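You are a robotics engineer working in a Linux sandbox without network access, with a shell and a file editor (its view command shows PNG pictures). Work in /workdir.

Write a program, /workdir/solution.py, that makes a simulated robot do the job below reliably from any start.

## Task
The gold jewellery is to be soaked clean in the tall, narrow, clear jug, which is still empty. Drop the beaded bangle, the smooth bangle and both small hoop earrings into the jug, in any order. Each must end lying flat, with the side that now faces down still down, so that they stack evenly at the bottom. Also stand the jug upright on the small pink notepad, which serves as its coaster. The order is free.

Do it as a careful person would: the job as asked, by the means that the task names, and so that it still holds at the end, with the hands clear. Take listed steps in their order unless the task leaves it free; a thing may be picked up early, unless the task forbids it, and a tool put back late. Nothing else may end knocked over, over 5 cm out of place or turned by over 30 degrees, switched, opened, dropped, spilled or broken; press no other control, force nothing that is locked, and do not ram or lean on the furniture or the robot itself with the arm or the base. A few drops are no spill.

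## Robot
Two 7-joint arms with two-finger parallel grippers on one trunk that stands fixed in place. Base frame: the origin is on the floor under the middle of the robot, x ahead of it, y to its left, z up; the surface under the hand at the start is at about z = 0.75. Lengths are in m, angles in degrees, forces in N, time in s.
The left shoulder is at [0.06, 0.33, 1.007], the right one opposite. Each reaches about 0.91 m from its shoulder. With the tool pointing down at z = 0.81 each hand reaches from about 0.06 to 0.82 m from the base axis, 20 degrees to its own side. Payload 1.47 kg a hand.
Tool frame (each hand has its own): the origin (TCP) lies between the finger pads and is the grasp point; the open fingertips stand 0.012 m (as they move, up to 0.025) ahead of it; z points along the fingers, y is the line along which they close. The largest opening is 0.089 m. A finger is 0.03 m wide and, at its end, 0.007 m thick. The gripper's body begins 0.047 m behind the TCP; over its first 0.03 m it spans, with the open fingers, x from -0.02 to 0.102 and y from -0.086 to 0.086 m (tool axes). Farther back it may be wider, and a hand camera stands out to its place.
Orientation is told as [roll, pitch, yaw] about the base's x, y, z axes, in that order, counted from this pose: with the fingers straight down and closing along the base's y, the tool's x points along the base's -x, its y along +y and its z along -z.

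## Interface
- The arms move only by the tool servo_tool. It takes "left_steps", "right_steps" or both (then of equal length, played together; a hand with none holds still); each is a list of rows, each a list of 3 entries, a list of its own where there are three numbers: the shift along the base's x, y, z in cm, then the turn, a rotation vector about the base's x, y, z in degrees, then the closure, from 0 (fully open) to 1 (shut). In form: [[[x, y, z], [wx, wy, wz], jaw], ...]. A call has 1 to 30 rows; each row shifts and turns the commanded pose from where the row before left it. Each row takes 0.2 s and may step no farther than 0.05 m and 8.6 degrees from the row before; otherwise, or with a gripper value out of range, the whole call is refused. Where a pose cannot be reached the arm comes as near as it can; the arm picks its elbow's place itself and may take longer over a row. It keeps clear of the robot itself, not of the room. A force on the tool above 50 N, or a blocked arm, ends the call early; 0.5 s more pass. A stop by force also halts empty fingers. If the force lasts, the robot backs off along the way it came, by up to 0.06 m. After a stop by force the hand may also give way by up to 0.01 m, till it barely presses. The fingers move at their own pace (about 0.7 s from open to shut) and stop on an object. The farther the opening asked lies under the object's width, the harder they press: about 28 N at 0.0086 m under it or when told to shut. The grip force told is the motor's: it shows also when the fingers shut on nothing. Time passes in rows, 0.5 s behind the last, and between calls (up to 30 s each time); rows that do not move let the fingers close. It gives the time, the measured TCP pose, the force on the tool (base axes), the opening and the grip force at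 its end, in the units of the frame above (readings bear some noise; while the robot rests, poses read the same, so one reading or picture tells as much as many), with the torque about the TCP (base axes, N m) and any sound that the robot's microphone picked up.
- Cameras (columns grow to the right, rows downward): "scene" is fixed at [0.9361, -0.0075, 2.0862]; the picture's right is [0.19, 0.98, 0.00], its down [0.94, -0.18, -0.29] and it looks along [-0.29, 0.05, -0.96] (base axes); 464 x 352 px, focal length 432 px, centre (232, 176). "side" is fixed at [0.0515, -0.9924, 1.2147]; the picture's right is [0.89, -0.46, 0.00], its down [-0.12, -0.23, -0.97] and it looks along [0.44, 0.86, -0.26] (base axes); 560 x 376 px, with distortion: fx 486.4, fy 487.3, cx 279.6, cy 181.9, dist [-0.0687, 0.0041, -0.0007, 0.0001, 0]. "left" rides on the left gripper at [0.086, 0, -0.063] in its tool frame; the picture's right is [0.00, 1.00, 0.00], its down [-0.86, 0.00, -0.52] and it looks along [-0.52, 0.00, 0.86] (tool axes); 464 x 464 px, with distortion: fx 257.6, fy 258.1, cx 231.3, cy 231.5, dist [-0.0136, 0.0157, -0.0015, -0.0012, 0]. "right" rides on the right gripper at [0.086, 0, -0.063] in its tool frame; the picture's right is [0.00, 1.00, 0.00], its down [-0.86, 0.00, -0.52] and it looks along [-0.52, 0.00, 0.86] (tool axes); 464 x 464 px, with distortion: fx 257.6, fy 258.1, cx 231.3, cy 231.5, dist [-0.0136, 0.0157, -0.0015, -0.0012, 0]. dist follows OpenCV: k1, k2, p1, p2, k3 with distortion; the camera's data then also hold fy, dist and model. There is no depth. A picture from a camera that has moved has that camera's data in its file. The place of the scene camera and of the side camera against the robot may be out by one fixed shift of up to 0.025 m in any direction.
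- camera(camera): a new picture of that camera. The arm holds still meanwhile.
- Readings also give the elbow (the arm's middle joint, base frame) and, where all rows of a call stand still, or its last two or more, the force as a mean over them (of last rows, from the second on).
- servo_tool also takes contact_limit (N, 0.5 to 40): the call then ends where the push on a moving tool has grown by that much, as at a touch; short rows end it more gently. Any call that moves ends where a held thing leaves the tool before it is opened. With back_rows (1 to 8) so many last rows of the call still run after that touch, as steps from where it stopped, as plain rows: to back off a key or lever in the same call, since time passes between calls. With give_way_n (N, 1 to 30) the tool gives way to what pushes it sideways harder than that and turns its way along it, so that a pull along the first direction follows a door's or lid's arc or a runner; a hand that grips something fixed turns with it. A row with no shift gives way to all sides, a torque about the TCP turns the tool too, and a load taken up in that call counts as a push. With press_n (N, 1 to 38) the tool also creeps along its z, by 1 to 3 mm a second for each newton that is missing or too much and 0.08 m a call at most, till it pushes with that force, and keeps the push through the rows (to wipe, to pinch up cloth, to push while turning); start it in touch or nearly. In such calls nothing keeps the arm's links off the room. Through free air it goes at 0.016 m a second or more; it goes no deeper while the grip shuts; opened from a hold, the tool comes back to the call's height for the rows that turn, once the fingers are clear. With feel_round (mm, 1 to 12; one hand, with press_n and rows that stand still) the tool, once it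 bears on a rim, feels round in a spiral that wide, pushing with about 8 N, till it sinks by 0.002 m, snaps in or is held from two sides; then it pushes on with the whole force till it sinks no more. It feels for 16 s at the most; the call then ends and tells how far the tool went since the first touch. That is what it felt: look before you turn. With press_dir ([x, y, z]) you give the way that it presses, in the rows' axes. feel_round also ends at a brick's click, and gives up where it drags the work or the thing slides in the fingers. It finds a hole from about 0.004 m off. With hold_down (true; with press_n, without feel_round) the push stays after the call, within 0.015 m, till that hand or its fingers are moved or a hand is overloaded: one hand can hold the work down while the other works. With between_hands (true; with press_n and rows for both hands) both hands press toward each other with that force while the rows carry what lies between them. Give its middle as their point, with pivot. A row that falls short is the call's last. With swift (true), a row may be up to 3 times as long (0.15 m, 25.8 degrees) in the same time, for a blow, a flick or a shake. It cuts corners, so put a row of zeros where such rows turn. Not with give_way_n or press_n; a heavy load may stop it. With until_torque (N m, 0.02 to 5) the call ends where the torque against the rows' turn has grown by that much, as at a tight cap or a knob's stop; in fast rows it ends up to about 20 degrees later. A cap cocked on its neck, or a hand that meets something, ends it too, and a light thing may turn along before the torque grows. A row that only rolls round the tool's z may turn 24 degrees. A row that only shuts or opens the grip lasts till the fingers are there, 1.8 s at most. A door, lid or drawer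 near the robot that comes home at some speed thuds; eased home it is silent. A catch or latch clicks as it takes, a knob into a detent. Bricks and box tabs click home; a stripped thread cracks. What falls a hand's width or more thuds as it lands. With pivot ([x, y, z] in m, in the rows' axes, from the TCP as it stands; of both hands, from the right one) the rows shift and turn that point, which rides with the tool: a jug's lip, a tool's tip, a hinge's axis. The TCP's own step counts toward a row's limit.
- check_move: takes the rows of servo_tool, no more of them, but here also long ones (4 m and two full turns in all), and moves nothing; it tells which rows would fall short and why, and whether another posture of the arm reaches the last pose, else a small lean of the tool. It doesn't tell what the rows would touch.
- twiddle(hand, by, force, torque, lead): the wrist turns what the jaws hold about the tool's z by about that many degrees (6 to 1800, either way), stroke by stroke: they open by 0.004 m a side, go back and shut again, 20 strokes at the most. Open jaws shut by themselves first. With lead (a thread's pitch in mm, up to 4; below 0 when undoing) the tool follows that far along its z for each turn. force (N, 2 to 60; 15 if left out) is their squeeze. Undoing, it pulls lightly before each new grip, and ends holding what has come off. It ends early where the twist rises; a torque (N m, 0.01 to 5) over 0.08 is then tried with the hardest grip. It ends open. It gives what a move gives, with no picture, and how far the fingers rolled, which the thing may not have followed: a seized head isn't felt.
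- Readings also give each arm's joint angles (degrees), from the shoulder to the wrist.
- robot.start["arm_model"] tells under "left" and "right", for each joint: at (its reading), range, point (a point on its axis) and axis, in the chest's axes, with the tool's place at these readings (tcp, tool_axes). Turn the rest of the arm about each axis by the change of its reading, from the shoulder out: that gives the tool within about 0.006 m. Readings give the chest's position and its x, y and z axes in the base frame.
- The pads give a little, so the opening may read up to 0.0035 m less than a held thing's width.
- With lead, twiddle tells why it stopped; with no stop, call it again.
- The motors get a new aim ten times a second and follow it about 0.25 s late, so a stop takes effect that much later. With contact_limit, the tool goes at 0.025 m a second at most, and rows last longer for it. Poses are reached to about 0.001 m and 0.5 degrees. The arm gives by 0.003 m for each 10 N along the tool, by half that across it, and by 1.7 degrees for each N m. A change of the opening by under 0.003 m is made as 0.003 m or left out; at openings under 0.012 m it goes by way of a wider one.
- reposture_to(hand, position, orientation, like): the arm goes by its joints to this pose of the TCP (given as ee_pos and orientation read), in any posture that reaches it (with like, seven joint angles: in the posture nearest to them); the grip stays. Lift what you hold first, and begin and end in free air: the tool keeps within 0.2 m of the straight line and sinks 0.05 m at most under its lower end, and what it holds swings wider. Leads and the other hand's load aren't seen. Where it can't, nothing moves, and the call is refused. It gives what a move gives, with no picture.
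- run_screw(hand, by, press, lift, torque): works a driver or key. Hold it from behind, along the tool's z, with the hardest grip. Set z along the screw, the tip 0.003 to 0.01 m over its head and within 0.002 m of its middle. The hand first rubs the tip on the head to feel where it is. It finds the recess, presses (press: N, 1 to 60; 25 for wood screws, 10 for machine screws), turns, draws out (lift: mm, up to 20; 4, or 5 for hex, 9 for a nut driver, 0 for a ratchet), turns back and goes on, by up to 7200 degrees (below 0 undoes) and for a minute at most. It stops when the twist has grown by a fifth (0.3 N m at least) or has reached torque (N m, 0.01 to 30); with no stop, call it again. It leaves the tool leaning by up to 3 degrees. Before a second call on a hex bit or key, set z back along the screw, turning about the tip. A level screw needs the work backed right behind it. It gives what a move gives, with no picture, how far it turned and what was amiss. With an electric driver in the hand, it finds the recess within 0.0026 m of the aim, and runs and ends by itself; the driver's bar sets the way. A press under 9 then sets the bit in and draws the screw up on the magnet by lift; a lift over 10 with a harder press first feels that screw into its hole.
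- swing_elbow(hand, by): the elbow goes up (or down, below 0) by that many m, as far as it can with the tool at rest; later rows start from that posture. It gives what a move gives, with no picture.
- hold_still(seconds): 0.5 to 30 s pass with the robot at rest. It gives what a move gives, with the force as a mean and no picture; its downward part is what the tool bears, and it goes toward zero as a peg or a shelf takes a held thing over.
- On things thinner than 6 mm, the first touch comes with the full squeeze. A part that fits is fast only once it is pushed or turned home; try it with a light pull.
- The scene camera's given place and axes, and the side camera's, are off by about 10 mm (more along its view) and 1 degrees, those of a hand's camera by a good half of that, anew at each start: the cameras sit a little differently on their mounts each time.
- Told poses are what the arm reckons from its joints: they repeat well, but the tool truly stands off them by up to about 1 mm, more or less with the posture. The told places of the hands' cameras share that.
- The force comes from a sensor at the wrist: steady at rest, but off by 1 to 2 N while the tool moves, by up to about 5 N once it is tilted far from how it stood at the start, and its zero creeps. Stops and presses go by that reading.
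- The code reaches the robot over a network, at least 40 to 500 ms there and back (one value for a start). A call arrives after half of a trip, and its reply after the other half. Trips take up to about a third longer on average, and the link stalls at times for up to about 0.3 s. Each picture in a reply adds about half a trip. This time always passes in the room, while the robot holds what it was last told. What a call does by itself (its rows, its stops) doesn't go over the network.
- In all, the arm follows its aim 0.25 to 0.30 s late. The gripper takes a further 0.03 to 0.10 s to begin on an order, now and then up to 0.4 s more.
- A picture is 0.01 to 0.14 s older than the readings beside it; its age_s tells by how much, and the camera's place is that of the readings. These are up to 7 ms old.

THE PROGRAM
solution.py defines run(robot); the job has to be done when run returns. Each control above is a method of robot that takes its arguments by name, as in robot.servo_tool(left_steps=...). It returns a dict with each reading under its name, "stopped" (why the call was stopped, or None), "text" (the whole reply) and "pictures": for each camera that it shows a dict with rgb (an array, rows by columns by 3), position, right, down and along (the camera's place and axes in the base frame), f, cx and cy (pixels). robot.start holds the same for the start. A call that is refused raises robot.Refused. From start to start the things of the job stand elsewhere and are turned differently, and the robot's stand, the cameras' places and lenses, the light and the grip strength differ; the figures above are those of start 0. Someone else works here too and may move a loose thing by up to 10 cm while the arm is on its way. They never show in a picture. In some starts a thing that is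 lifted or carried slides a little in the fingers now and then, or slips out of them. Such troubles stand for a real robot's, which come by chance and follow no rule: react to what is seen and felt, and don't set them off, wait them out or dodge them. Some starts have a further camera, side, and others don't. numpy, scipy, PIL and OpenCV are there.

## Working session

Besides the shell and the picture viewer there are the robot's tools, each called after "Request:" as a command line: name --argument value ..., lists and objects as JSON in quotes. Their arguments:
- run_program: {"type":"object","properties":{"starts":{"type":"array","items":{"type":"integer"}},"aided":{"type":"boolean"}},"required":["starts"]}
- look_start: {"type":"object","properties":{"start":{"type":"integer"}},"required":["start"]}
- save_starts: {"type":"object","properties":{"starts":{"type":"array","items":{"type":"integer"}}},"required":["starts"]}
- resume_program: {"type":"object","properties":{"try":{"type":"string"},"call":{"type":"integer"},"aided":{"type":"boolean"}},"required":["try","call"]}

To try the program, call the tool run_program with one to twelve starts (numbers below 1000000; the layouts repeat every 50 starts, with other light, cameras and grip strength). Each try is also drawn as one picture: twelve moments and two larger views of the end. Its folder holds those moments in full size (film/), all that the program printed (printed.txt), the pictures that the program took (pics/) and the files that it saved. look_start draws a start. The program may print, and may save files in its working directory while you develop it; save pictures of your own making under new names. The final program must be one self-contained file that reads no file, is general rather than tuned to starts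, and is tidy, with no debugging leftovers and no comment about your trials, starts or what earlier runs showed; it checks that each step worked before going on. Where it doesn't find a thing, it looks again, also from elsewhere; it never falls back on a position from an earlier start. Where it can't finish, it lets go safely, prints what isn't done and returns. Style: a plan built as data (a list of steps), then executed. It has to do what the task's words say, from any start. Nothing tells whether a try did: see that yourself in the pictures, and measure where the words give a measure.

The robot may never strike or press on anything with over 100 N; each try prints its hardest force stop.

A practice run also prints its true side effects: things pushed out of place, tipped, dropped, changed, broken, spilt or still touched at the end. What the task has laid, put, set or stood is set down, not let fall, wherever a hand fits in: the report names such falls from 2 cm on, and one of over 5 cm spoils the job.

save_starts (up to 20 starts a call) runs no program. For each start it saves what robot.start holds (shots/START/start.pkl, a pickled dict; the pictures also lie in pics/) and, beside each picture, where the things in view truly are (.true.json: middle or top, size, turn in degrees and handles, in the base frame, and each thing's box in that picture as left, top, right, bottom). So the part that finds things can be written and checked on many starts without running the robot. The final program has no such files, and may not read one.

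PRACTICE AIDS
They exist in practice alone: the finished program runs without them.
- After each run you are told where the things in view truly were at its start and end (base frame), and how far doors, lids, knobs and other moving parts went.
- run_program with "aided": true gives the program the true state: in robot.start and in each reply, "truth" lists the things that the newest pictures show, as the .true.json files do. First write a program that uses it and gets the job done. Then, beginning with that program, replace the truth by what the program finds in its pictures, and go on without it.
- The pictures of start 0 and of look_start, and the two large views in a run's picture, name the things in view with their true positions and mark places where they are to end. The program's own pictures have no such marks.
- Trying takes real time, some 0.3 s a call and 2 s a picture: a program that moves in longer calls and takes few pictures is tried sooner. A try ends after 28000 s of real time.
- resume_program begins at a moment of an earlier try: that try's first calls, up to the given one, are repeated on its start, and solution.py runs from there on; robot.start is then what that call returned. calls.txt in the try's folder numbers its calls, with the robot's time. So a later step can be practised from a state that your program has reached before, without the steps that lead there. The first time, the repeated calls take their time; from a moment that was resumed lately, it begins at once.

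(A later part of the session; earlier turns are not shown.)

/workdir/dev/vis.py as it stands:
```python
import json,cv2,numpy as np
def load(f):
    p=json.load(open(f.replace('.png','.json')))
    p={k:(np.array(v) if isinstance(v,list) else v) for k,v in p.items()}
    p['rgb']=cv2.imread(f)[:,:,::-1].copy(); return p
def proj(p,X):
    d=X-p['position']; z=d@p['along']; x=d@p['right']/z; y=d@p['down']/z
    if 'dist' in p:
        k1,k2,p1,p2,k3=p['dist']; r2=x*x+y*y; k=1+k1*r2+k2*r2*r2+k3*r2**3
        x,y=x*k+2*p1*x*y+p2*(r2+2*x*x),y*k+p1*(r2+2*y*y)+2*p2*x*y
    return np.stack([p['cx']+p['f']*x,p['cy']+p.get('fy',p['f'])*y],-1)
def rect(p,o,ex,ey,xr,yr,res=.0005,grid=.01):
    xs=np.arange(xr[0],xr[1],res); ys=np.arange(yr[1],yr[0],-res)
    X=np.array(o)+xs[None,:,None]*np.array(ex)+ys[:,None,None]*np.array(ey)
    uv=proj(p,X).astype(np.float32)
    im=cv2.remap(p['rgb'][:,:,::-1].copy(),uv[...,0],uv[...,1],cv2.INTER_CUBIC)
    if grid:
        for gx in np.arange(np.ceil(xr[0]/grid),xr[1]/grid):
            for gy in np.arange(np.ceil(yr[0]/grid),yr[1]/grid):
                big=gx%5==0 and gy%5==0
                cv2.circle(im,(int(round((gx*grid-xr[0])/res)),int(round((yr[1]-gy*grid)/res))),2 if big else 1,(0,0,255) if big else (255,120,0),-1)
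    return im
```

```bash
cd /workdir; cat src/b_vision.py
```

```text
# ---------------------------------------------------------------- things

@dataclass(frozen=True)
class Ring:
    """A kind of jewellery: the radius of its middle line, its outer radius and its thickness."""
    name: str
    radius: float
    outer: float
    thick: float


EARRING = Ring('hoop earring', 0.0157, 0.0180, 0.0046)
SMOOTH = Ring('smooth bangle', 0.0307, 0.0340, 0.0066)
BEADED = Ring('beaded bangle', 0.0326, 0.0385, 0.0108)

RIM_Z = TABLE + 0.21
RIM_RADIUS = 0.048
JUG_FLOOR = TABLE + 0.008
PAD_HALF = (0.061, 0.042)
PAD_Z = TABLE + 0.009


@dataclass(eq=False)
class Thing:
    """A thing as seen. It faces the way of an earring's gap, the jug's handle or the pad's length."""
    kind: object
    centre: np.ndarray
    facing: float = 0.0
    quality: float = 1.0
    sightings: list = field(default_factory=list)


# ---------------------------------------------------------------- pictures

class View:
    """A hand camera's picture, with the colour maps that things are found in."""

    def __init__(self, picture, mount):
        self.picture, self.mount = picture, mount
        self.told_axes = np.column_stack([picture[key] for key in ('right', 'down', 'along')])
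        rgb = cv2.GaussianBlur(np.asarray(picture['rgb'], np.float32), (0, 0), 0.6)
        self.light = rgb.mean(axis=2)
        plain = np.ptp(rgb, axis=2) < 0.2 * self.light
        white = rgb[plain & (self.light >= np.percentile(self.light[plain], 60))]
        self.white = float(np.median(white))
        red, green, blue = (rgb / np.median(white, axis=0)).transpose(2, 0, 1)
        self.gold = (np.minimum(red, green) - blue) / (green + blue + 0.15)
        self.lilac = (np.minimum(red, blue) - green) / (green + 0.15)
        self.tint = (red - blue) / (red + blue + 0.15)

    def pose(self, mount=None):
        mount = self.mount if mount is None else mount
        return self.picture['position'] + self.told_axes @ mount[:3], self.told_axes @ turn(mount[3:])

    def ray(self, points, mount=None):
        position, axes = self.pose(mount)
        local = (points - position) @ axes
        return local[..., :2] / np.maximum(local[..., 2:], 1e-3)

    def pixel_size(self, point):
        return float(np.linalg.norm(point - self.pose()[0]) / self.picture['f'])

    def sample(self, image, points):
        """The image's values at an array (rows, columns, 3) of places; NaN outside the picture."""
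        lens = self.picture
        x, y = np.clip(self.ray(points), -2, 2).transpose(2, 0, 1)
        k1, k2, p1, p2, k3 = lens.get('dist', np.zeros(5))
        r2 = x * x + y * y
        radial = np.where(r2 < 2.5, 1 + r2 * (k1 + r2 * (k2 + r2 * k3)), 10)
        u = lens['cx'] + lens['f'] * (x * radial + 2 * p1 * x * y + p2 * (r2 + 2 * x * x))
        v = lens['cy'] + lens.get('fy', lens['f']) * (y * radial + p1 * (r2 + 2 * y * y) + 2 * p2 * x * y)
        return cv2.remap(image.astype(np.float32), u.astype(np.float32), v.astype(np.float32),
                         cv2.INTER_LINEAR, borderValue=np.nan)

    def dark_lines(self, point):
        """How much darker than its surroundings each line as thin as the jug's rim is."""
        size = 2 * int(0.005 / self.pixel_size(point)) + 3
        around = cv2.morphologyEx(self.light, cv2.MORPH_CLOSE, np.ones((size, size), np.uint8))
        return (around - self.light) / (around + 0.25 * self.white)


def level_grid(centre, half, cell):
    """A square of level places round a centre: rows run along x, columns along y."""
    steps = np.arange(-round(half / cell), round(half / cell) + 1) * cell
    return centre + np.stack(np.meshgrid(steps, steps, [0.0], indexing='ij'), -1)[:, :, 0]


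def polar_patch(half, cell):
    """Distance and bearing of each cell of a square patch from its middle."""
    patch = level_grid(np.zeros(3), half, cell)
    return np.hypot(patch[..., 0], patch[..., 1]), np.degrees(np.arctan2(patch[..., 1], patch[..., 0]))


def contrast(image, inside, outside):
    """At every cell, the image's mean under one mask less its mean under another."""
    return cv2.filter2D(np.nan_to_num(image), -1, (inside / inside.sum() - outside / outside.sum()).astype(np.float32))


def peaks(score, least, spacing, count):
    cells = np.argwhere((score >= least) & (score == ndimage.maximum_filter(score, spacing)))
    return sorted(map(tuple, cells), key=lambda cell: -score[cell])[:count]


ANGLES = np.arange(0.0, 360.0, 5.0)
SPOKES = np.array([heading(angle) for angle in ANGLES])


def fit_outline(view, image, outline, guess, reaches, least):
    """Fit an outline, given as a function of its parameters, to a ridge in an image.

    Gives the parameters and, at each of the outline's points, the ridge's strength and width;
    the strength is zero where no ridge lies on the outline.
    """
    guess = np.array(guess, float)
    for reach in reaches:
        points = outline(guess)
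        steps = np.linspace(-reach, reach, 41)
        profile = view.sample(image, points[:, None] + steps[None, :, None] * SPOKES[:, None])
        profile = np.nan_to_num(profile - np.percentile(profile, 15, axis=1, keepdims=True))
        strength = profile.max(axis=1)
        weight = np.clip(profile / (strength[:, None] + 1e-6) - 0.3, 0, 0.3) / 0.3
        seen = (strength > least) & (weight[:, [0, -1]].max(axis=1) < 0.9)
        if seen.sum() < 12:
            return guess, np.zeros(len(ANGLES)), np.zeros(len(ANGLES))
        ridge = points + SPOKES * (weight @ steps / (weight.sum(axis=1) + 1e-6))[:, None]
        eye = view.pose()[0]

        def misses(parameters):
            model = outline(parameters)
            on_level = eye + (ridge - eye) * ((model[:, 2] - eye[2]) / (ridge[:, 2] - eye[2]))[:, None]
            return np.sum((on_level - model) * SPOKES, axis=1)

        slack = max(0.0005, 0.4 * view.pixel_size(points[0]))
        guess = least_squares(lambda p: misses(p)[seen] / slack, guess, loss='cauchy', x_scale='jac').x
    on_outline = seen & (np.abs(misses(guess)) < 3 * slack)
    return guess, strength * on_outline, weight.sum(axis=1) * (steps[1] - steps[0])


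def gap_of(view, points):
    """The bearing of the stretch of a ring that shows the least gold."""
    gold = np.nan_to_num(view.sample(view.gold, points[None])[0], nan=1.0)
    smooth = ndimage.uniform_filter1d(np.minimum(gold, np.percentile(gold, 35)), 13, mode='wrap')
    return bearing(np.maximum(smooth.min() + 0.3 * np.ptp(smooth) - smooth, 0) @ SPOKES)


def fit_ring(view, kind, centre):
    """The ring of about this size that lies near a place, or None."""
    reach = kind.outer - kind.radius + 0.002 + 1.5 * view.pixel_size(centre)
    (x, y, radius), strength, width = fit_outline(
        view, view.gold, lambda p: at_height(p, centre[2]) + p[2] * SPOKES,
        [*centre[:2], kind.radius], [reach + 0.002, reach, reach], 0.025)
    share = np.mean(strength > 0)
    if share < (0.55 if kind is EARRING else 0.7) or abs(radius / kind.radius - 1) > 0.16:
        return None
    centre = np.array([x, y, centre[2]])
    if kind is EARRING:
        return Thing(kind, centre, gap_of(view, centre + radius * SPOKES), share)
    outer = radius + np.median(width[strength > 0]) / 2
    return Thing(BEADED if outer > (SMOOTH.outer + BEADED.outer) / 2 else SMOOTH, centre, 0.0, share)


def find_rings(view, around, half, floor=TABLE):
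    """The pieces of jewellery that lie within a square."""
    found, cell = [], 0.002
    for kind in (BEADED, EARRING):
        grid = level_grid(at_height(around, floor + kind.thick / 2), half + kind.outer + 0.01, cell)
        distance = np.abs(polar_patch(kind.outer + 0.01, cell)[0] - kind.radius + 0.0005)
        score = contrast(np.clip(view.sample(view.gold, grid), -0.03, 0.12),
                         distance < 0.003, (distance > 0.006) & (distance < 0.011))
        for place in peaks(score, 0.012, 9, 8):
            ring = fit_ring(view, kind, grid[place])
            if ring and ring.kind is not kind:
                ring = fit_ring(view, ring.kind, at_height(ring.centre, floor + ring.kind.thick / 2))
            if ring and all(apart(ring.centre, other.centre) > 0.008 for other in found):
                hole = ring.centre + 0.4 * ring.kind.radius * SPOKES[None]
                if np.median(view.sample(view.light, hole)) > 0.4 * view.white:
                    found.append(ring)
    return found


def post_side(view, earring):
    """Which end of an earring's gap bears the post: above zero for the counter-clockwise one."""
    out, across = heading(earring.facing), heading(earring.facing + 90)
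    places = (earring.centre + np.linspace(-0.005, 0.005, 11)[:, None, None] * across
              + np.linspace(0.007, 0.020, 27)[None, :, None] * out)
    profile = view.sample(view.gold - 0.3 * view.light / view.white, places)
    wire = (profile[:, 6:-6] - np.maximum(profile[:, :-12], profile[:, 12:])).max(axis=1)
    return float(np.nan_to_num(wire[7:].mean() - wire[:4].mean()))


def fit_held(view, kind, centre, hinge):
    """The centre of a ring in the fingers and its tilt about the closing line, or None."""
    def outline(p):
        return at_height(p, centre[2]) + kind.radius * SPOKES @ turn(p[2] * hinge).T

    reach = kind.outer - kind.radius + 0.004
    (x, y, tilt), strength, _ = fit_outline(view, view.gold, outline, [*centre[:2], 0], [reach + 0.003, reach, reach], 0.05)
    if np.mean(strength > 0) < 0.4:
        return None
    return np.array([x, y, centre[2]]), float(tilt)


def gold_area(view, jug):
    """How much of the jug's floor shows gold, in square metres."""
    cell = 0.001
    gold = view.sample(view.gold, level_grid(at_height(jug.centre, JUG_FLOOR + 0.005), 0.056, cell))
    gold = np.nan_to_num(gold[polar_patch(0.056, cell)[0] < 0.056])
    return float(np.sum(gold > np.percentile(gold, 25) + 0.06)) * cell ** 2


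def rim_outline(centre, handle, size=1.0):
    """The rim is round but for the spout, which lies opposite the handle."""
    radius = RIM_RADIUS + 0.0125 * np.exp(-(wrap(ANGLES - handle - 180) / 19.5) ** 2)
    return centre + size * radius[:, None] * SPOKES


def find_jug(view, around, half, least=0.6, z=RIM_Z):
    """The jug whose rim is centred within a square, or None. It has no facing if its spout is hidden."""
    cell = 0.002
    grid = level_grid(at_height(around, z), half + 0.06, cell)
    lines = view.dark_lines(at_height(around, z))
    off = np.abs(polar_patch(0.06, cell)[0] - RIM_RADIUS)
    score = contrast(np.minimum(view.sample(lines, grid), 0.3), off < 0.0025, (off > 0.005) & (off < 0.009))
    found = []
    for place in peaks(score, 0.03, 9, 3):
        (x, y, size), strength, _ = fit_outline(
            view, lines, lambda p: at_height(p, z) + p[2] * RIM_RADIUS * SPOKES,
            [*grid[place][:2], 1], [0.007, 0.005], 0.12)
        if np.mean(strength > 0) < 0.5 * least or abs(size - 1) > 0.14:
            continue
        outlines = np.array([rim_outline(np.array([x, y, z]), handle, size) for handle in ANGLES])
        handle = ANGLES[np.nansum(np.minimum(view.sample(lines, outlines), 0.3), axis=1).argmax()]
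        (x, y, size, handle), strength, _ = fit_outline(
            view, lines, lambda p: rim_outline(at_height(p, z), p[3], p[2]), [x, y, size, handle], [0.005, 0.005], 0.12)
        spout_seen = np.mean(strength[np.abs(wrap(ANGLES - handle - 180)) < 22] > 0) > 0.6
        found.append(Thing('jug', np.array([x, y, z]), wrap(handle) if spout_seen else None, np.mean(strength > 0)))
    return max((jug for jug in found if jug.quality > least), key=lambda jug: jug.quality, default=None)


def find_pad(view, around, half):
    """The pink notepad, if it lies within a square and is in full view; else None."""
    lines = view.dark_lines(at_height(around, PAD_Z))

    def bands(cell, facing):
        distance, angles = polar_patch(0.09, cell)
        angles = np.radians(angles - facing)
        along, across = distance * np.cos(angles), distance * np.sin(angles)
        out = np.maximum(np.abs(along) - PAD_HALF[0], np.abs(across) - PAD_HALF[1])
        sides = np.where(np.abs(along) - PAD_HALF[0] >= out, along > 0, 2 + (across > 0))
        return out, sides

    def search(centre, reach, cell, facings, count):
        grid = level_grid(at_height(centre, PAD_Z), reach + 0.09, cell)
        lilac, dark = np.clip(view.sample(view.lilac, grid), 0, 0.12), np.minimum(view.sample(lines, grid), 0.12)
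        outs = [bands(cell, facing)[0] for facing in facings]
        scores = np.array([contrast(lilac, (out < 0) & (out > -0.012), (out > 0) & (out < 0.012))
                           + 0.3 * contrast(dark, np.abs(out - 0.002) < 0.004, out < -0.004) for out in outs])
        return [(grid[place], facings[scores[:, place[0], place[1]].argmax()])
                for place in peaks(scores.max(axis=0), 0.012, 15, count)]

    found = []
    for rough, rough_facing in search(around, half, 0.005, np.arange(0, 180, 12), 3):
        for centre, facing in search(rough, 0.008, 0.002, rough_facing + np.arange(-8, 9, 2), 1):
            grid = level_grid(centre, 0.09, 0.002)
            lilac, dark, light = (view.sample(image, grid) for image in (view.lilac, lines, view.light))
            out, sides = bands(0.002, facing)
            cover, edge, beyond = out < -0.006, np.abs(out + 0.008) < 0.004, np.abs(out - 0.01) < 0.004
            steps = [np.median(lilac[edge & side]) - np.median(lilac[beyond & side])
                     + 0.3 * np.percentile(dark[(np.abs(out) < 0.006) & side], 80)
                     for side in (sides == number for number in range(4))]
            colour = np.percentile(lilac[cover], 70) - np.median(lilac[beyond])
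            even = np.percentile(light[cover], 12) / np.percentile(light[cover], 88)
            if np.min(steps) > 0.015 and colour > 0.015 and even > 0.7 and np.median(light[beyond]) > 0.45 * view.white:
                found.append(Thing('pad', centre, float(facing), min(steps) + colour))
    return max(found, key=lambda pad: pad.quality, default=None)


class FreeSpace:
    """Room that is known to be empty, because bare table was seen through it."""

    CELL = 0.004
    GRID = level_grid(np.array([0.60, 0.05, TABLE]), 0.52, CELL)

    def __init__(self):
        self.sights = []

    def add(self, view):
        slopes = sum(np.hypot(*np.gradient(view.sample(cv2.GaussianBlur(image, (0, 0), 1), self.GRID))) ** 2
                     for image in (np.log(view.light + 0.1 * view.white), 2 * view.gold, 2 * view.tint, 2 * view.lilac))
        smooth = (slopes < 0.03 ** 2) & (view.sample(view.light, self.GRID) > 0.42 * view.white)
        regions = ndimage.label(ndimage.binary_opening(smooth & (view.sample(view.gold, self.GRID) < 0.05)))[0]
        self.sights.append((view.pose()[0], (np.bincount(regions.ravel())[regions] > 1500) & (regions > 0)))

    def intrusion(self, harmless):
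        """A function that tells how deep points lie in unknown room. Discs (centre, radius) count as bare."""
        discs = np.zeros(self.GRID.shape[:2], bool)
        for centre, radius in harmless:
            discs |= np.linalg.norm(self.GRID[..., :2] - centre[:2], axis=2) < radius
        depths = [(eye, self.CELL * ndimage.distance_transform_edt(~(bare | discs))) for eye, bare in self.sights]

        def depth_of(points):
            least = np.full(points.shape[:-1], 0.06)
            for eye, depth in depths:
                share = np.maximum((eye[2] - points[..., 2]) / (eye[2] - TABLE), 0.05)
                on_table = eye[:2] + (points[..., :2] - eye[:2]) / share[..., None]
                cells = np.moveaxis((on_table - self.GRID[0, 0, :2]) / self.CELL, -1, 0)
                least = np.minimum(least, share * ndimage.map_coordinates(depth, cells, order=1, cval=9.0))
            return least

        return depth_of


class Cameras:
    """The two hand cameras. Things seen from several places tell how the cameras really sit."""

    MOUNT_PLAY = np.array([0.004, 0.004, 0.007, 0.6, 0.6, 0.6])

    def __init__(self, robot):
        self.robot = robot
        self.mounts = {'left': np.zeros(6), 'right': np.zeros(6)}
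        self.landmarks = []

    def look(self, arm):
        reply = self.robot.camera(camera=arm.name)
        arm.note(reply)
        return View(reply['pictures'][arm.name], self.mounts[arm.name])

    def record(self, thing, view, seen):
        """Add a sighting of a thing that has not moved."""
        if thing not in self.landmarks:
            self.landmarks.append(thing)
        thing.sightings.append((view, view.ray(seen.centre)))

    def calibrate(self):
        """Solve for both mounts and for the places of all things that were seen more than once."""
        things = [thing for thing in self.landmarks if len(thing.sightings) > 1]

        def misses(unknown):
            mounts = {id(mount): unknown[6 * k:6 * k + 6] * self.MOUNT_PLAY for k, mount in enumerate(self.mounts.values())}
            rows = []
            for thing, place in zip(things, unknown[12:].reshape(-1, 2)):
                point = at_height(place / 1000, thing.centre[2])
                for view, ray in thing.sightings:
                    noise = 0.0015 + 0.0004 / np.linalg.norm(point - view.picture['position'])
                    miss = (view.ray(point, mounts[id(view.mount)]) - ray) / noise
                    rows.append(miss / (1 + miss @ miss / 9) ** 0.25)
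            return np.concatenate([unknown[:12], *rows])

        guess = [mount / self.MOUNT_PLAY for mount in self.mounts.values()] + [1000 * thing.centre[:2] for thing in things]
        solved = least_squares(misses, np.concatenate(guess), ftol=1e-4).x
        for k, mount in enumerate(self.mounts.values()):
            mount[:] = solved[6 * k:6 * k + 6] * self.MOUNT_PLAY
        for thing, place in zip(things, solved[12:].reshape(-1, 2)):
            thing.centre = at_height(place / 1000, thing.centre[2])
```

```bash
cd /workdir; cat src/c_task.py; cat dev/trace.py; cat dev/p1.py
```

```text
# ---------------------------------------------------------------- planning

@dataclass
class Pick:
    """A way to take a piece: the hand, its axes and its opening."""
    cost: float
    arm: Arm
    axes: np.ndarray
    opening: float

    def tcp(self, piece, opening):
        """Where the TCP stands when the fingertips, at this opening, are on the table round the piece."""
        slope = self.axes[2, 0]
        lowest = np.array([-0.015 * np.sign(slope), 0, tip_ahead(opening)])
        if abs(slope) < 0.01:
            return at_height(piece.centre, TABLE + lowest[2])
        # A leaning finger reaches the piece only with its low corner.
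        uphill = np.sign(slope) * heading(bearing(self.axes[:, 0]))
        short = min(0.012, piece.kind.thick / 4 * (1 / abs(slope) - abs(slope)))
        return at_height(piece.centre - short * uphill, TABLE) - self.axes @ lowest


def hand_points(opening):
    """Points on the outside of the fingertips and of the rest of the hand, in the tool's frame."""
    half = opening / 2
    tips = [(x, side * (half + y), tip_ahead(opening) - 0.002)
            for x in (-0.015, 0, 0.015) for y in (0, 0.008) for side in (-1, 1)]
    links = [(x, side * (half + y), z) for x in (-0.025, 0.025) for y, z in ((0.025, -0.015), (0.048, -0.05)) for side in (-1, 1)]
    camera = [(x, y, -0.047) for x in (0.07, 0.11) for y in (-0.03, 0.03)]
    barrel = [(*0.06 * spoke[:2], z) for spoke in SPOKES[::9] for z in (-0.085, -0.17)]
    return np.array(tips), np.array(links + camera + barrel)


def jug_clearance(points, jug):
    """The least gap between points and the jug with its spout and handle."""
    points = points[points[:, 2] < RIM_Z + 0.015, :2]
    if jug.facing is None:
        return np.linalg.norm(points - jug.centre[:2], axis=1).min() - 0.115
    handle = jug.centre + 0.085 * heading(jug.facing)
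    return min(np.linalg.norm(points - jug.centre[:2], axis=1).min() - 0.064,
               np.linalg.norm(points - handle[:2], axis=1).min() - 0.03)


def jug_path(start, facing, end, spin, grip, axes):
    """Hand poses that take the jug from a place to another and turn it about its own axis."""
    poses = []
    for share in np.linspace(0, 1, 2 + int(abs(spin) / 20) + int(apart(start, end) / 0.15)):
        rotation = turn((facing + share * spin) * UP)
        poses.append((at_height(start + share * (end - start), TABLE) + rotation @ grip, rotation @ axes))
    return poses


def playable(arm, poses):
    """Whether the arm can follow poses without its wrist going straight or its roll past the stop."""
    last = None
    for position, axes in poses:
        joints = arm.posture(position, axes)
        if joints is None or (abs(joints[5]) < 14 and abs(joints[4]) < 35) or abs(joints[6]) > 155:
            return False
        if last is not None and np.abs(joints - last).max() > 70:
            return False
        last = joints
    return True


def plan_pinch(arm, jug, spot, facing):
    """Poses that carry the jug by a pinch of its rim, clear of the handle and the spout; or None."""
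    spin = wrap(facing - jug.facing)
    for lean, where, turned in itertools.product((0, 15, -15), (90, -90, 70, -70, 110, -110, 50, -50), (90, -90)):
        for way in (spin, spin - 360 * np.sign(spin)) if abs(spin) > 100 else (spin,):
            grip = 0.047 * heading(where) + (RIM_Z - TABLE + 0.02) * UP
            poses = jug_path(jug.centre, jug.facing, spot, way, grip, tool_axes(where + turned, lean))
            above = [(position + 0.045 * UP, axes) for position, axes in (poses[0], poses[-1])]
            if playable(arm, above[:1] + poses + above[1:]):
                return poses
    return None


def plan_carry(arm, centre, facing, pad):
    """Poses that carry the jug by its handle to above the pad, or None."""
    for lean, askew in itertools.product((40, 32), (0, 25, 50, 75)):
        spin = wrap(arm.bearing_of(pad.centre) + 180 + askew - facing)
        if abs(spin) > 100:
            continue
        poses = jug_path(centre, facing, pad.centre, spin, np.array([0.076, 0, 0.168]), tool_axes(180, lean))
        above = (poses[0][0] + 0.065 * UP + 0.012 * heading(facing), poses[0][1])
        if playable(arm, [above] + poses) and arm.reaches(poses[0][1], poses[0][0] - 0.025 * UP):
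            return poses
    return None


# ---------------------------------------------------------------- the job

PARKS = {'left': (np.array([0.47, 0.30, 1.25]), 0), 'right': (np.array([0.35, -0.48, 1.15]), -20)}

# Hand, place of its camera, side and lean of the tool.
LOOKOUTS = [('left', (0.52, 0.04, 1.40), -15, 31), ('left', (0.50, 0.02, 1.20), -105, 12),
            ('left', (0.52, 0.30, 1.20), 80, 12), ('right', (0.66, -0.10, 1.30), 10, 35),
            ('left', (0.36, 0.14, 1.25), -165, 15), ('left', (0.62, 0.08, 1.20), -15, 42),
            ('right', (0.42, -0.22, 1.32), -70, 25), ('right', (0.70, -0.25, 1.25), -10, 35)]


class Job:
    """What is known about the table, and the actions and checks that the plan is made of."""

    def __init__(self, robot):
        readings = dict(robot.start)
        self.left, self.right = Arm(robot, readings, 'left'), Arm(robot, readings, 'right')
        self.cameras = Cameras(robot)
        self.wanted = [EARRING, EARRING, SMOOTH, BEADED]
        self.pieces, self.jug, self.pad, self.free = [], None, None, FreeSpace()
        self.gold, self.first_earring, self.blocked = 0.0, None, []

    # Moving between jobs.

    def park(self, arm):
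        position, side = PARKS[arm.name]
        if np.linalg.norm(arm.position - position) > 0.02:
            arm.rise()
            arm.swing(position, tool_axes(side))

    def take_turn(self, arm):
        """Give the room over the table to one arm."""
        arm.rise()
        self.park(self.right if arm is self.left else self.left)

    def look_down(self, arm, target, height, aside=np.zeros(3)):
        """Take a picture of a place from as nearly above it as the arm reaches."""
        self.take_turn(arm)
        side = arm.bearing_of(target)
        for back in np.arange(0, 0.3, 0.04):
            axes = tool_axes(side, 31 + 0.7 * np.degrees(np.arctan2(back, height - target[2])))
            position = at_height(target + aside - back * heading(side), height) - axes @ CAMERA_AT
            if arm.reaches(axes, position):
                arm.swing(position, axes)
                return self.cameras.look(arm)
        raise StepFailed(f'the {arm.name} arm cannot look at {np.round(target, 2)}')

    # Finding things.

    def follow_up(self, known, seen, view, play):
        """Merge a sighting into a known thing, unless it lies too far from it to be the same."""
        if known is None or apart(known.centre, seen.centre) > play:
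            known = seen
        if seen.facing is not None and (known.facing is None or seen.quality >= known.quality - 0.1):
            known.facing = seen.facing
        if seen.quality > 0.6:
            self.cameras.record(known, view, seen)
        return known

    def take_in(self, view):
        """Note all that a wide picture shows."""
        eye = view.pose()[0]
        self.free.add(view)
        for ring in find_rings(view, [0.60, 0.05], 0.42):
            if apart(eye, ring.centre) < 1.3 * (eye[2] - TABLE):
                known = min((piece for piece in self.pieces if (piece.kind is EARRING) == (ring.kind is EARRING)),
                            key=lambda piece: apart(piece.centre, ring.centre), default=None)
                if self.follow_up(known, ring, view, 0.025) is ring:
                    self.pieces.append(ring)
        jug = find_jug(view, [0.58, -0.03], 0.38, 0.7)
        if jug:
            self.jug = self.follow_up(self.jug, jug, view, 0.02)
        pad = find_pad(view, [0.72, -0.03], 0.32)
        if pad and (self.pad is None or pad.quality > self.pad.quality):
            self.pad = pad

    def on_table(self, kind):
        """The pieces outside the jug that may be of a kind, the surest first."""
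        pieces = [piece for piece in self.pieces if (piece.kind is EARRING) == (kind is EARRING)
                  and not (self.jug and apart(piece.centre, self.jug.centre) < 0.06)]
        count = sum((other is EARRING) == (kind is EARRING) for other in self.wanted)
        return sorted(pieces, key=lambda piece: -len(piece.sightings) - piece.quality)[:count]

    def all_found(self):
        return bool(self.jug and self.pad) and len(self.on_table(EARRING) + self.on_table(SMOOTH)) == len(self.wanted)

    def survey(self):
        """Look over the table afresh, from one place after another, till everything is found."""
        self.pieces, self.jug, self.pad, self.free = [], None, None, FreeSpace()
        for count, (name, eye, side, lean) in enumerate(LOOKOUTS, 1):
            arm, axes = getattr(self, name), tool_axes(side, lean)
            self.take_turn(arm)
            arm.swing(np.array(eye) - axes @ CAMERA_AT, axes)
            self.take_in(self.cameras.look(arm))
            if count >= 3:
                self.cameras.calibrate()
                if self.all_found():
                    break

    def inspect_jug(self, arm, z=RIM_Z):
        """Measure the jug from above, trying other viewpoints if need be; gives the picture."""
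        if self.jug is None:
            raise StepFailed('the jug was not found')
        for aside in ((-0.01, 0, 0), (-0.07, 0, 0), (0, -0.06, 0), (0, 0.06, 0)):
            view = self.look_down(arm, self.jug.centre, RIM_Z + 0.19, np.array(aside))
            seen = find_jug(view, self.jug.centre, 0.12, z=z)
            if seen is None:
                continue
            moved = apart(seen.centre, self.jug.centre) > 0.03
            self.jug = self.follow_up(self.jug, seen, view, 0.01) if z == RIM_Z else seen
            self.cameras.calibrate()
            if seen.facing is not None and not moved:
                return view
        raise StepFailed('the jug was not seen clearly from above')

    def flat_things(self):
        """Discs round the pieces and the pad, which lie low on the table."""
        discs = [(piece.centre, piece.kind.outer + 0.014) for piece in self.pieces]
        return discs + ([(self.pad.centre, 0.085)] if self.pad else [])

    # Bringing the jug within reach of both hands.

    def jug_is_handy(self):
        jug = self.jug
        if not (jug and self.pad) or jug.facing is None:
            return False
        pieces = self.on_table(EARRING) + self.on_table(SMOOTH)
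        if pieces and not 0.35 < apart(jug.centre, self.left.shoulder) < 0.672:
            return False
        if any(apart(piece.centre, jug.centre) < 0.2 and not self.plan_pick(piece) for piece in pieces):
            return False
        return plan_carry(self.right, jug.centre, jug.facing, self.pad) is not None

    def spots_for_jug(self):
        """Bare places within the left hand's reach, the best first."""
        jug, pieces = self.jug, self.on_table(EARRING) + self.on_table(SMOOTH)
        depth_of = self.free.intrusion(self.flat_things() + [(jug.centre, 0.13)])
        spots = []
        for spot in level_grid(np.array([0.52, -0.05, TABLE]), 0.16, 0.02).reshape(-1, 3):
            if not 0.42 < apart(spot, self.left.shoulder) < 0.65 or apart(spot, self.pad.centre) < 0.15:
                continue
            gaps = np.array([apart(spot, piece.centre) - piece.kind.outer for piece in pieces] + [1])
            way = np.linspace(jug.centre, spot, 8)
            crossing = sum(max(0, 0.06 + radius - min(apart(place, centre) for place in way))
                           for centre, radius in self.flat_things())
            if gaps.min() > 0.085 and depth_of(spot + 0.085 * SPOKES[::6]).max() < 0.012:
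                spots.append((np.maximum(0.2 - gaps, 0).sum() + crossing + 0.1 * apart(spot, jug.centre)
                              + 0.5 * max(0, 0.55 - apart(spot, self.right.shoulder)), spot))
        return [spot for _, spot in sorted(spots, key=lambda entry: entry[0])]

    def stage_jug(self):
        """Unless it stands well, set the jug where it can be filled and then taken by its handle."""
        if self.jug_is_handy():
            return
        if self.pad is None:
            raise StepFailed('the notepad was not found')
        self.inspect_jug(self.right)
        if self.jug_is_handy():
            return
        for spot, askew in itertools.product(self.spots_for_jug()[:24:3], (20, 50, 0, 80)):
            facing = self.right.bearing_of(spot) + 180 + askew
            if all(plan_carry(self.right, spot + off * heading(facing), facing, self.pad) for off in (-0.015, 0.015)):
                for arm in (self.right, self.left):
                    poses = plan_pinch(arm, self.jug, spot, facing)
                    if poses:
                        self.move_by_rim(arm, poses)
                        self.jug = Thing('jug', at_height(spot, RIM_Z), wrap(facing))
                        self.jug.centre = self.jug.centre + 0.011 * heading(bearing(poses[-1][0] - spot))
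                        self.inspect_jug(arm)
                        return
        raise StepFailed('there is no way to move the jug to a free place')

    def move_by_rim(self, arm, poses):
        start, axes = poses[0]
        self.take_turn(arm)
        arm.swing(start + 0.045 * UP, axes)
        arm.jaws(0.045)
        if arm.feel_to(start - 0.03 * UP, 4, 0.005):
            raise StepFailed('the fingers met something at the rim')
        unloaded = arm.load()
        try:
            if not 0.003 < arm.jaws(0) < 0.013:
                raise StepFailed('the rim was missed')
            arm.go(start, pace=0.01)
            if arm.load() - unloaded < 5:
                raise StepFailed('the jug did not come up')
            arm.follow(poses[1:], pace=0.025)
        finally:
            arm.feel_to(at_height(arm.position, start[2] - 0.036), 6, 0.003)
            arm.jaws(0.04)
            arm.rise(start[2] + 0.045)

    # Dropping the jewellery.

    def plan_pick(self, piece):
        """The way to take a piece that keeps the hand best clear of everything else, or None."""
        opening = min(OPEN, 2 * piece.kind.outer + 0.012)
        tips, body = hand_points(opening)
        depth_of = self.free.intrusion(self.flat_things() + [(self.jug.centre, 0.075)])
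        others = [other for other in self.pieces if other is not piece and apart(other.centre, piece.centre) > 0.015]
        for arm in (self.left, self.right):
            picks = []
            for side, lean in itertools.product(range(0, 360, 15), (0, 10, -10, 20, -20, 28, 36)):
                pick = Pick(0.0, arm, tool_axes(side, lean), opening)
                tcp = pick.tcp(piece, opening)
                low, high = tcp + tips @ pick.axes.T, tcp + body @ pick.axes.T
                gap = jug_clearance(np.vstack([low, high]), self.jug)
                if gap < 0.008:
                    continue
                near = [np.linalg.norm(low[:, :2] - other.centre[:2], axis=1).min() - other.kind.outer for other in others]
< truncated lines 303-383 >
... the piece's offset from the jug's axis.

        The earrings go to opposite sides, gap outward, so that the bangles lie evenly on them.
        """
        opposite = None
        if piece.kind is EARRING and self.first_earring is not None:
            opposite = self.first_earring + self.jug.facing + 180
        best = 0 if opposite is None else wrap(opposite - piece.facing)
        for spin in sorted(best + np.arange(-180, 180, 10), key=lambda spin: abs(spin - best)):
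            offset = 0.022 * heading(piece.facing + spin if opposite is None else opposite) * (piece.kind is EARRING)
            turned = turn(spin * UP) @ axes
            tcp = self.jug.centre + offset - turned @ grip
            if playable(arm, [(tcp + 0.04 * UP, turned), (tcp, turned)]):
                return turned, offset
        raise StepFailed('the jug is out of reach')

    def let_fall(self, arm, piece, grip, axes, offset):
        """Hold the piece level in the mouth of the jug and open the fingers."""
        height = RIM_Z + 0.002 + piece.kind.thick / 2
        arm.swing(at_height(self.jug.centre + offset, height + 0.035) - axes @ grip, axes)
        for look in range(4):
            view, centre, tilt = self.see_held(arm, piece, grip)
            jug = find_jug(view, self.jug.centre, 0.03, 0.3)
            if jug is None or abs(tilt) > 12:
                raise StepFailed('the jug has moved' if jug is None else f'the {piece.kind.name} hangs askew')
            shift = at_height(jug.centre + offset, height) - centre
            if look and np.linalg.norm(shift) < (0.0015 if look == 1 else 0.003):
                arm.jaws(OPEN)
                if piece.kind is EARRING and self.first_earring is None:
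                    self.first_earring = bearing(offset) - self.jug.facing
                return
            target = arm.position + shift
            arm.follow([(at_height(target, max(target[2], arm.position[2] - 0.02)), axes), (target, axes), (target, axes)], 0.015)
        raise StepFailed(f'the {piece.kind.name} could not be centred')

    def put_back(self, arm, position, axes):
        """Set whatever the fingers may still hold down where it was taken."""
        if apart(arm.position, position) > 0.01:
            arm.rise(1.03)
            arm.swing(at_height(position, 1.03), axes)
        arm.go(position, axes)
        arm.feel_to(position - 0.022 * UP, 3, 0.002)
        arm.jaws(min(OPEN, arm.opening + 0.012))

    def drop(self, kind):
        """Take a piece of this kind from the table and drop it flat into the jug."""
        self.stage_jug()
        pieces = self.on_table(kind)
        if not pieces:
            raise StepFailed(f'no {kind.name} was found on the table')
        piece = max(pieces, key=lambda piece: (piece.kind is kind, apart(piece.centre, self.left.shoulder)))
        pick = self.plan_pick(piece)
        if pick is None:
            raise StepFailed(f'the {kind.name} cannot be reached')
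        arm = pick.arm
        grip = self.pick_up(piece, pick)
        origin = arm.position
        try:
            if abs(self.see_held(arm, piece, grip)[2]) > 8:
                raise StepFailed(f'the {kind.name} hangs askew')
            axes, offset = self.plan_release(arm, piece, pick.axes, grip)
            arm.go(at_height(origin, 1.02), pick.axes, pace=0.045)
            self.let_fall(arm, piece, grip, axes, offset)
        except StepFailed:
            self.put_back(arm, origin, pick.axes)
            raise
        self.pieces.remove(piece)

    def dropped(self, kind):
        """Whether the gold on the jug's floor has grown by a piece of this kind."""
        view = self.inspect_jug(self.left)
        gold = gold_area(view, self.jug)
        if gold < self.gold + 0.25 * 2 * np.pi * kind.radius * kind.thick:
            return False
        self.gold = gold
        self.wanted.remove(kind)
        if len(self.wanted) == 3:
            for ring in find_rings(view, self.jug.centre, 0.03, JUG_FLOOR):
                if apart(ring.centre, self.jug.centre) < 0.045:
                    self.first_earring = bearing(ring.centre - self.jug.centre) - self.jug.facing
        return True

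    # Standing the jug on the notepad.

    def grip_handle(self, arm, grip, axes):
        """Reach so far past the handle that it lies behind the pads and the tips prop the jug's wall."""
        outward = heading(self.jug.facing)
        arm.swing(grip + 0.09 * UP + 0.012 * outward, axes)
        arm.jaws(0.055)
        for deeper in (0, 0.004, 0.008):
            if deeper == 0 and arm.feel_to(grip + 0.012 * UP + 0.012 * outward, 4, 0.005):
                raise StepFailed('the hand met something above the handle')
            arm.feel_to(grip - deeper * outward, 4, 0.003)
            width = arm.jaws(0)
            if 0.007 < width < 0.019:
                return
            arm.jaws(0.055)
        raise StepFailed('the handle was missed')

    def stand_jug(self):
        """Carry the jug low over the table by its handle and set it down on the middle of the pad."""
        arm = self.right
        if self.jug is None or self.pad is None:
            raise StepFailed('the jug or the notepad was not found')
        self.stage_jug()
        pad = find_pad(self.look_down(arm, self.pad.centre, 1.16), self.pad.centre, 0.12)
        self.pad = pad or self.pad
        self.inspect_jug(arm)
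        poses = plan_carry(arm, self.jug.centre, self.jug.facing, self.pad)
        if poses is None:
            raise StepFailed('the handle cannot be reached')
        (start, axes), (end, end_axes) = poses[0], poses[-1]
        self.grip_handle(arm, start - 0.025 * UP, axes)
        try:
            unloaded = arm.load()
            arm.go(start, axes, pace=0.008)
            if arm.load() < 6.5:
                raise StepFailed('the jug did not come up')
            arm.follow(poses[1:], pace=0.02)
            pad = find_pad(self.cameras.look(arm), self.pad.centre, 0.11)
            if pad and apart(pad.centre, self.pad.centre) > 0.012:
                arm.go(end + pad.centre - self.pad.centre, end_axes, pace=0.015)
                self.pad = pad
            self.jug = Thing('jug', at_height(self.pad.centre, RIM_Z), bearing(-end_axes[:, 0]))
        finally:
            arm.feel_to(at_height(arm.position, start[2] - 0.031), 6, 0.002)
            arm.jaws(0.06)
            arm.go(arm.position + 0.012 * UP - 0.012 * heading(bearing(arm.orientation[:, 0])), pace=0.01)
            arm.rise(start[2] + 0.075)

    def stands_on_pad(self):
        view = self.inspect_jug(self.right, RIM_Z + PAD_Z - TABLE)
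        pad = find_pad(view, self.pad.centre, 0.05) or self.pad
        return apart(self.jug.centre, pad.centre) < 0.018

    def clear_hands(self):
        for arm in (self.right, self.left):
            arm.rise()
            self.park(arm)

    def hands_are_clear(self):
        return all(arm.position[2] > CLEAR_Z for arm in (self.left, self.right))


# ---------------------------------------------------------------- the plan

@dataclass
class Step:
    name: str
    action: object
    check: object
    arguments: tuple = ()


PLAN = [
    Step('find the jug, the notepad and the jewellery', Job.survey, Job.all_found),
    Step('bring the jug within reach', Job.stage_jug, Job.jug_is_handy),
    Step('drop the first hoop earring into the jug', Job.drop, Job.dropped, (EARRING,)),
    Step('drop the second hoop earring into the jug', Job.drop, Job.dropped, (EARRING,)),
    Step('drop the smooth bangle into the jug', Job.drop, Job.dropped, (SMOOTH,)),
    Step('drop the beaded bangle into the jug', Job.drop, Job.dropped, (BEADED,)),
    Step('stand the jug on the notepad', Job.stand_jug, Job.stands_on_pad),
    Step('take the hands away', Job.clear_hands, Job.hands_are_clear),
]
ATTEMPTS = 5


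def carry_out(job, step):
    """Try a step till its check passes, looking over the table anew before each new attempt."""
    for attempt in range(ATTEMPTS):
        try:
            if attempt:
                job.survey()
            step.action(job, *step.arguments)
        except StepFailed as failure:
            print(f'{step.name}: {failure}')
        try:
            if step.check(job, *step.arguments):
                return True
        except StepFailed as failure:
            print(f'{step.name}: {failure}')
    return False


def run(robot):
    job = Job(robot)
    for step in PLAN:
        if not carry_out(job, step):
            print(f'Not done: {step.name}.')

# ---- development trace (not part of the final program)
import pickle, time as _time
_LOG=[]; _T={}; _S={'elbow':0}
def _truth(rd):
    t=rd.get('truth')
    if t is None: return
    t=t['things'] if isinstance(t,dict) else t
    for n in {u['name'] for u in t}: _T[n]=[u for u in t if u['name']==n]
_N={EARRING:'hoop earring',SMOOTH:'plain bangle',BEADED:'beaded bangle'}
def _near(p):
    c=[u for n in _N.values() for u in _T.get(n,[])]
    return min(c,key=lambda u:np.linalg.norm(np.array(u['centre'])-p)) if c else None
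def _jug():
    if 'water jug' not in _T: return None
    j=_T['water jug'][0]; return np.array([*j['centre'][:2],RIM_Z])-.024*heading(j['yaw']),j['yaw'],j['tilt']
def _mm(v): return ','.join(f'{x*1000:.0f}' for x in v)
def _w(*a): _LOG.append(' '.join(map(str,a))); open('trace.txt','w').write('\n'.join(_LOG)+'\n')
def _wrap(cls,name,after=None,before=None):
    f=getattr(cls,name)
    def g(self,*a,**k):
        if before: before(self,*a,**k)
        r=f(self,*a,**k)
        if after: after(self,r,*a,**k)
        return r
    setattr(cls,name,g)
    for st in PLAN:
        if st.action is f: st.action=g
        if st.check is f: st.check=g
def _note(arm,r,reply):
    _truth(reply); _S['t']=reply['time']; _S['elbow']=max(_S['elbow'],reply['left_elbow'][1] if reply['time']>12 else 0)
    if r and 'changed by' not in r and not('left the tool' in r and arm.position[2]<.79 and arm.opening>arm.width-.0005): _w('   stop',reply['time'],arm.name,r[:70],arm.position)
    if 'sound' in reply.get('text','') or 'heard' in reply.get('text',''): _S['snd']=reply['text'][-200:]
_wrap(Arm,'note',_note)
_PICS=[]
def _look(c,v,arm):
    _PICS.append(dict(time=_S['t'],arm=arm.name,pos=arm.position,axes=arm.orientation,w=arm.width,mount=v.mount.copy(),truth=dict(_T),eye=np.array(v.picture['position']))); pickle.dump(_PICS,open('looks.pkl','wb'))
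_wrap(Cameras,'look',_look)
def _survey(j,r):
    _w('survey t',_S['t'],'views',len(j.free.sights),[f"{p.kind.name[0]}{len(p.sightings)}({_mm((p.centre-_near(p.centre)['centre'])[:2]) if _near(p.centre) else p.centre.round(2)})" for p in j.pieces],'jug',j.jug and j.jug.centre[:2].round(3),j.jug and j.jug.facing and round(j.jug.facing),'pad',j.pad and j.pad.centre[:2].round(3))
_wrap(Job,'survey',_survey)
_wrap(Job,'move_by_rim',lambda j,r,arm,poses:_w('rim',arm.name,'t',_S['t'],poses[0][0].round(2),poses[-1][0].round(2),len(poses)))
def _insp(j,v,arm,z=RIM_Z):
    t=_jug()
    if t: _w('  jug',arm.name,'err',_mm((j.jug.centre-t[0])[:2]),round(wrap(j.jug.facing-t[1])),f'q{j.jug.quality:.2f} gold {gold_area(v,j.jug)*1e6:.0f}')
_wrap(Job,'inspect_jug',_insp)
def _pick(j,piece,pick):
    _w('pick',piece.kind.name,piece.centre[:2].round(3),pick.arm.name,f'side {bearing(pick.axes[:,0]):.0f} lean {np.degrees(np.arcsin(pick.axes[2,0])):.0f} cost {pick.cost:.3f} t',_S['t'])
_wrap(Job,'pick_up',before=_pick)
def _sight(j,r,arm,piece):
    v,s=r; t=_near(piece.centre)
    _w('  sight',*(('ba',_mm((piece.centre-t['centre'])[:2]),'seen',_mm((s.centre-t['centre'])[:2]),round(wrap(s.facing-t['yaw'])) if piece.kind is EARRING else '','tilt',t['tilt']) if t else ()),s.kind.name[:2],f'q{s.quality:.2f}',f'post {post_side(v,s):.3f}' if piece.kind is EARRING else '')
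_wrap(Job,'sight_piece',_sight)
def _gl0(j,arm,piece): _S['g']=[]
def _jaws(arm,w,o):
    if 'g' in _S and o<w+.001: _S['g'].append(f"{w*1000:.1f}/{float(arm.read('finger_force')):.1f}")
_wrap(Arm,'jaws',_jaws)
_wrap(Job,'grip_lightly',lambda j,r,arm,p:_w('  grip',*_S.pop('g'),'z',arm.position[2],'Fz',arm.read('contact_force')[2]),_gl0)
def _held(j,r,arm,piece,grip):
    t=_near(r[1]); jg=_jug()
    _w('  held t',_S['t'],f'tilt {r[2]:.1f} off',_mm((r[1]-arm.position-arm.orientation@grip)@arm.orientation),*(('err',_mm(r[1]-t['centre']),'true tilt',t['tilt'],'from jug',_mm((np.array(t['centre'])-jg[0])) if jg else '') if t else ()))
_wrap(Job,'see_held',_held)
def _inside():
    jg=_jug()
    if not jg: return ''
    return ' '.join(f"{n[0]}({_mm((np.array(t['centre'])-jg[0])[:2])},{(t['centre'][2]-.758)*1000:.0f})t{t['tilt']}" for n in _N.values() for t in _T.get(n,[]) if apart(t['centre'],jg[0])<.06)
_wrap(Job,'dropped',lambda j,r,k:_w('dropped',r,'t',_S['t'],_inside()))
_wrap(Job,'grip_handle',lambda j,r,arm,g,a:_w('handle w',arm.width,'off',_mm(arm.position-g),arm.read('joint angles').round()))
def _stands(j,r):
    jg=_jug(); _w('stands',r,'t',_S['t'],*(('jug-pad',_mm((jg[0]-_T['spiral notepad'][0]['centre'])[:2]),'tilt',jg[2]) if jg and 'spiral notepad' in _T else ()),_inside())
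_wrap(Job,'stands_on_pad',_stands)
_run=run; _print=print
def print(*a): _w('!!',_S.get('t'),*a); _print(*a)
def run(robot):
    _truth(robot.start); _run(robot); _w('elbow',_S['elbow'],'cpu',round(_time.process_time()))
    if 'truth' in robot.start: _print([l for l in _LOG if l.startswith('stands')][-1:])
import sys,glob,time,pickle; sys.path[:0]=['/workdir','/workdir/dev']
from vis import load
from truth import things,start
exec(open('src/a_base.py').read()+open('src/b_vision.py').read()+open('src/c_task.py').read())
for s in [0,1,3,7,11,17,18,22,25,31,34,4]:
    class R: start=start(s)
    j=Job(R); fs=[f for f in sorted(glob.glob(f'runs/027_start{s}/pics/*.png')) if '000_' not in f][:6]
    if s==0:
        for n,e,sd,l in LOOKOUTS: A=tool_axes(sd,l); print(n,e,getattr(j,n).posture(np.array(e)-A@CAMERA_AT,A) is not None,end='; ')
        print()
    for f in fs: j.take_in(View(load(f),j.cameras.mounts['left' if 'left' in f else 'right']))
    j.cameras.calibrate(); t=time.time()
    if not j.pad: j.pad=Thing('pad',np.array([t for t in things(s) if t['name']=='spiral notepad'][0]['centre']))
    h=j.jug_is_handy(); line=f'{s} found {j.all_found()} handy {h} {j.jug.centre[:2].round(2)} {j.jug.facing:.0f} {time.time()-t:.1f}s'; t=time.time()
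    if not h:
        j.inspect_jug=lambda *a:None; j.move_by_rim=lambda arm,p:print('  rim',arm.name,len(p),np.degrees(np.arcsin(p[0][1][2,0])).round(),end=' ')
        try: j.stage_jug(); line+=f' -> {j.jug.centre[:2].round(2)} {j.jug.facing:.0f} {time.time()-t:.1f}s {j.jug_is_handy()}'
        except StepFailed as e: line+=str(e)
    print(line); t=time.time(); line='    '
    for p in j.on_table(EARRING)+j.on_table(SMOOTH):
        k=j.plan_pick(p); line+=f'{p.kind.name[0]}{p.centre[:2].round(2)} '+(f'{k.arm.name[0]} {bearing(k.axes[:,0]):.0f}/{np.degrees(np.arcsin(k.axes[2,0])):.0f} c{k.cost:.2f}; ' if k else 'None ')
    print(line,f'{time.time()-t:.1f}s')
```

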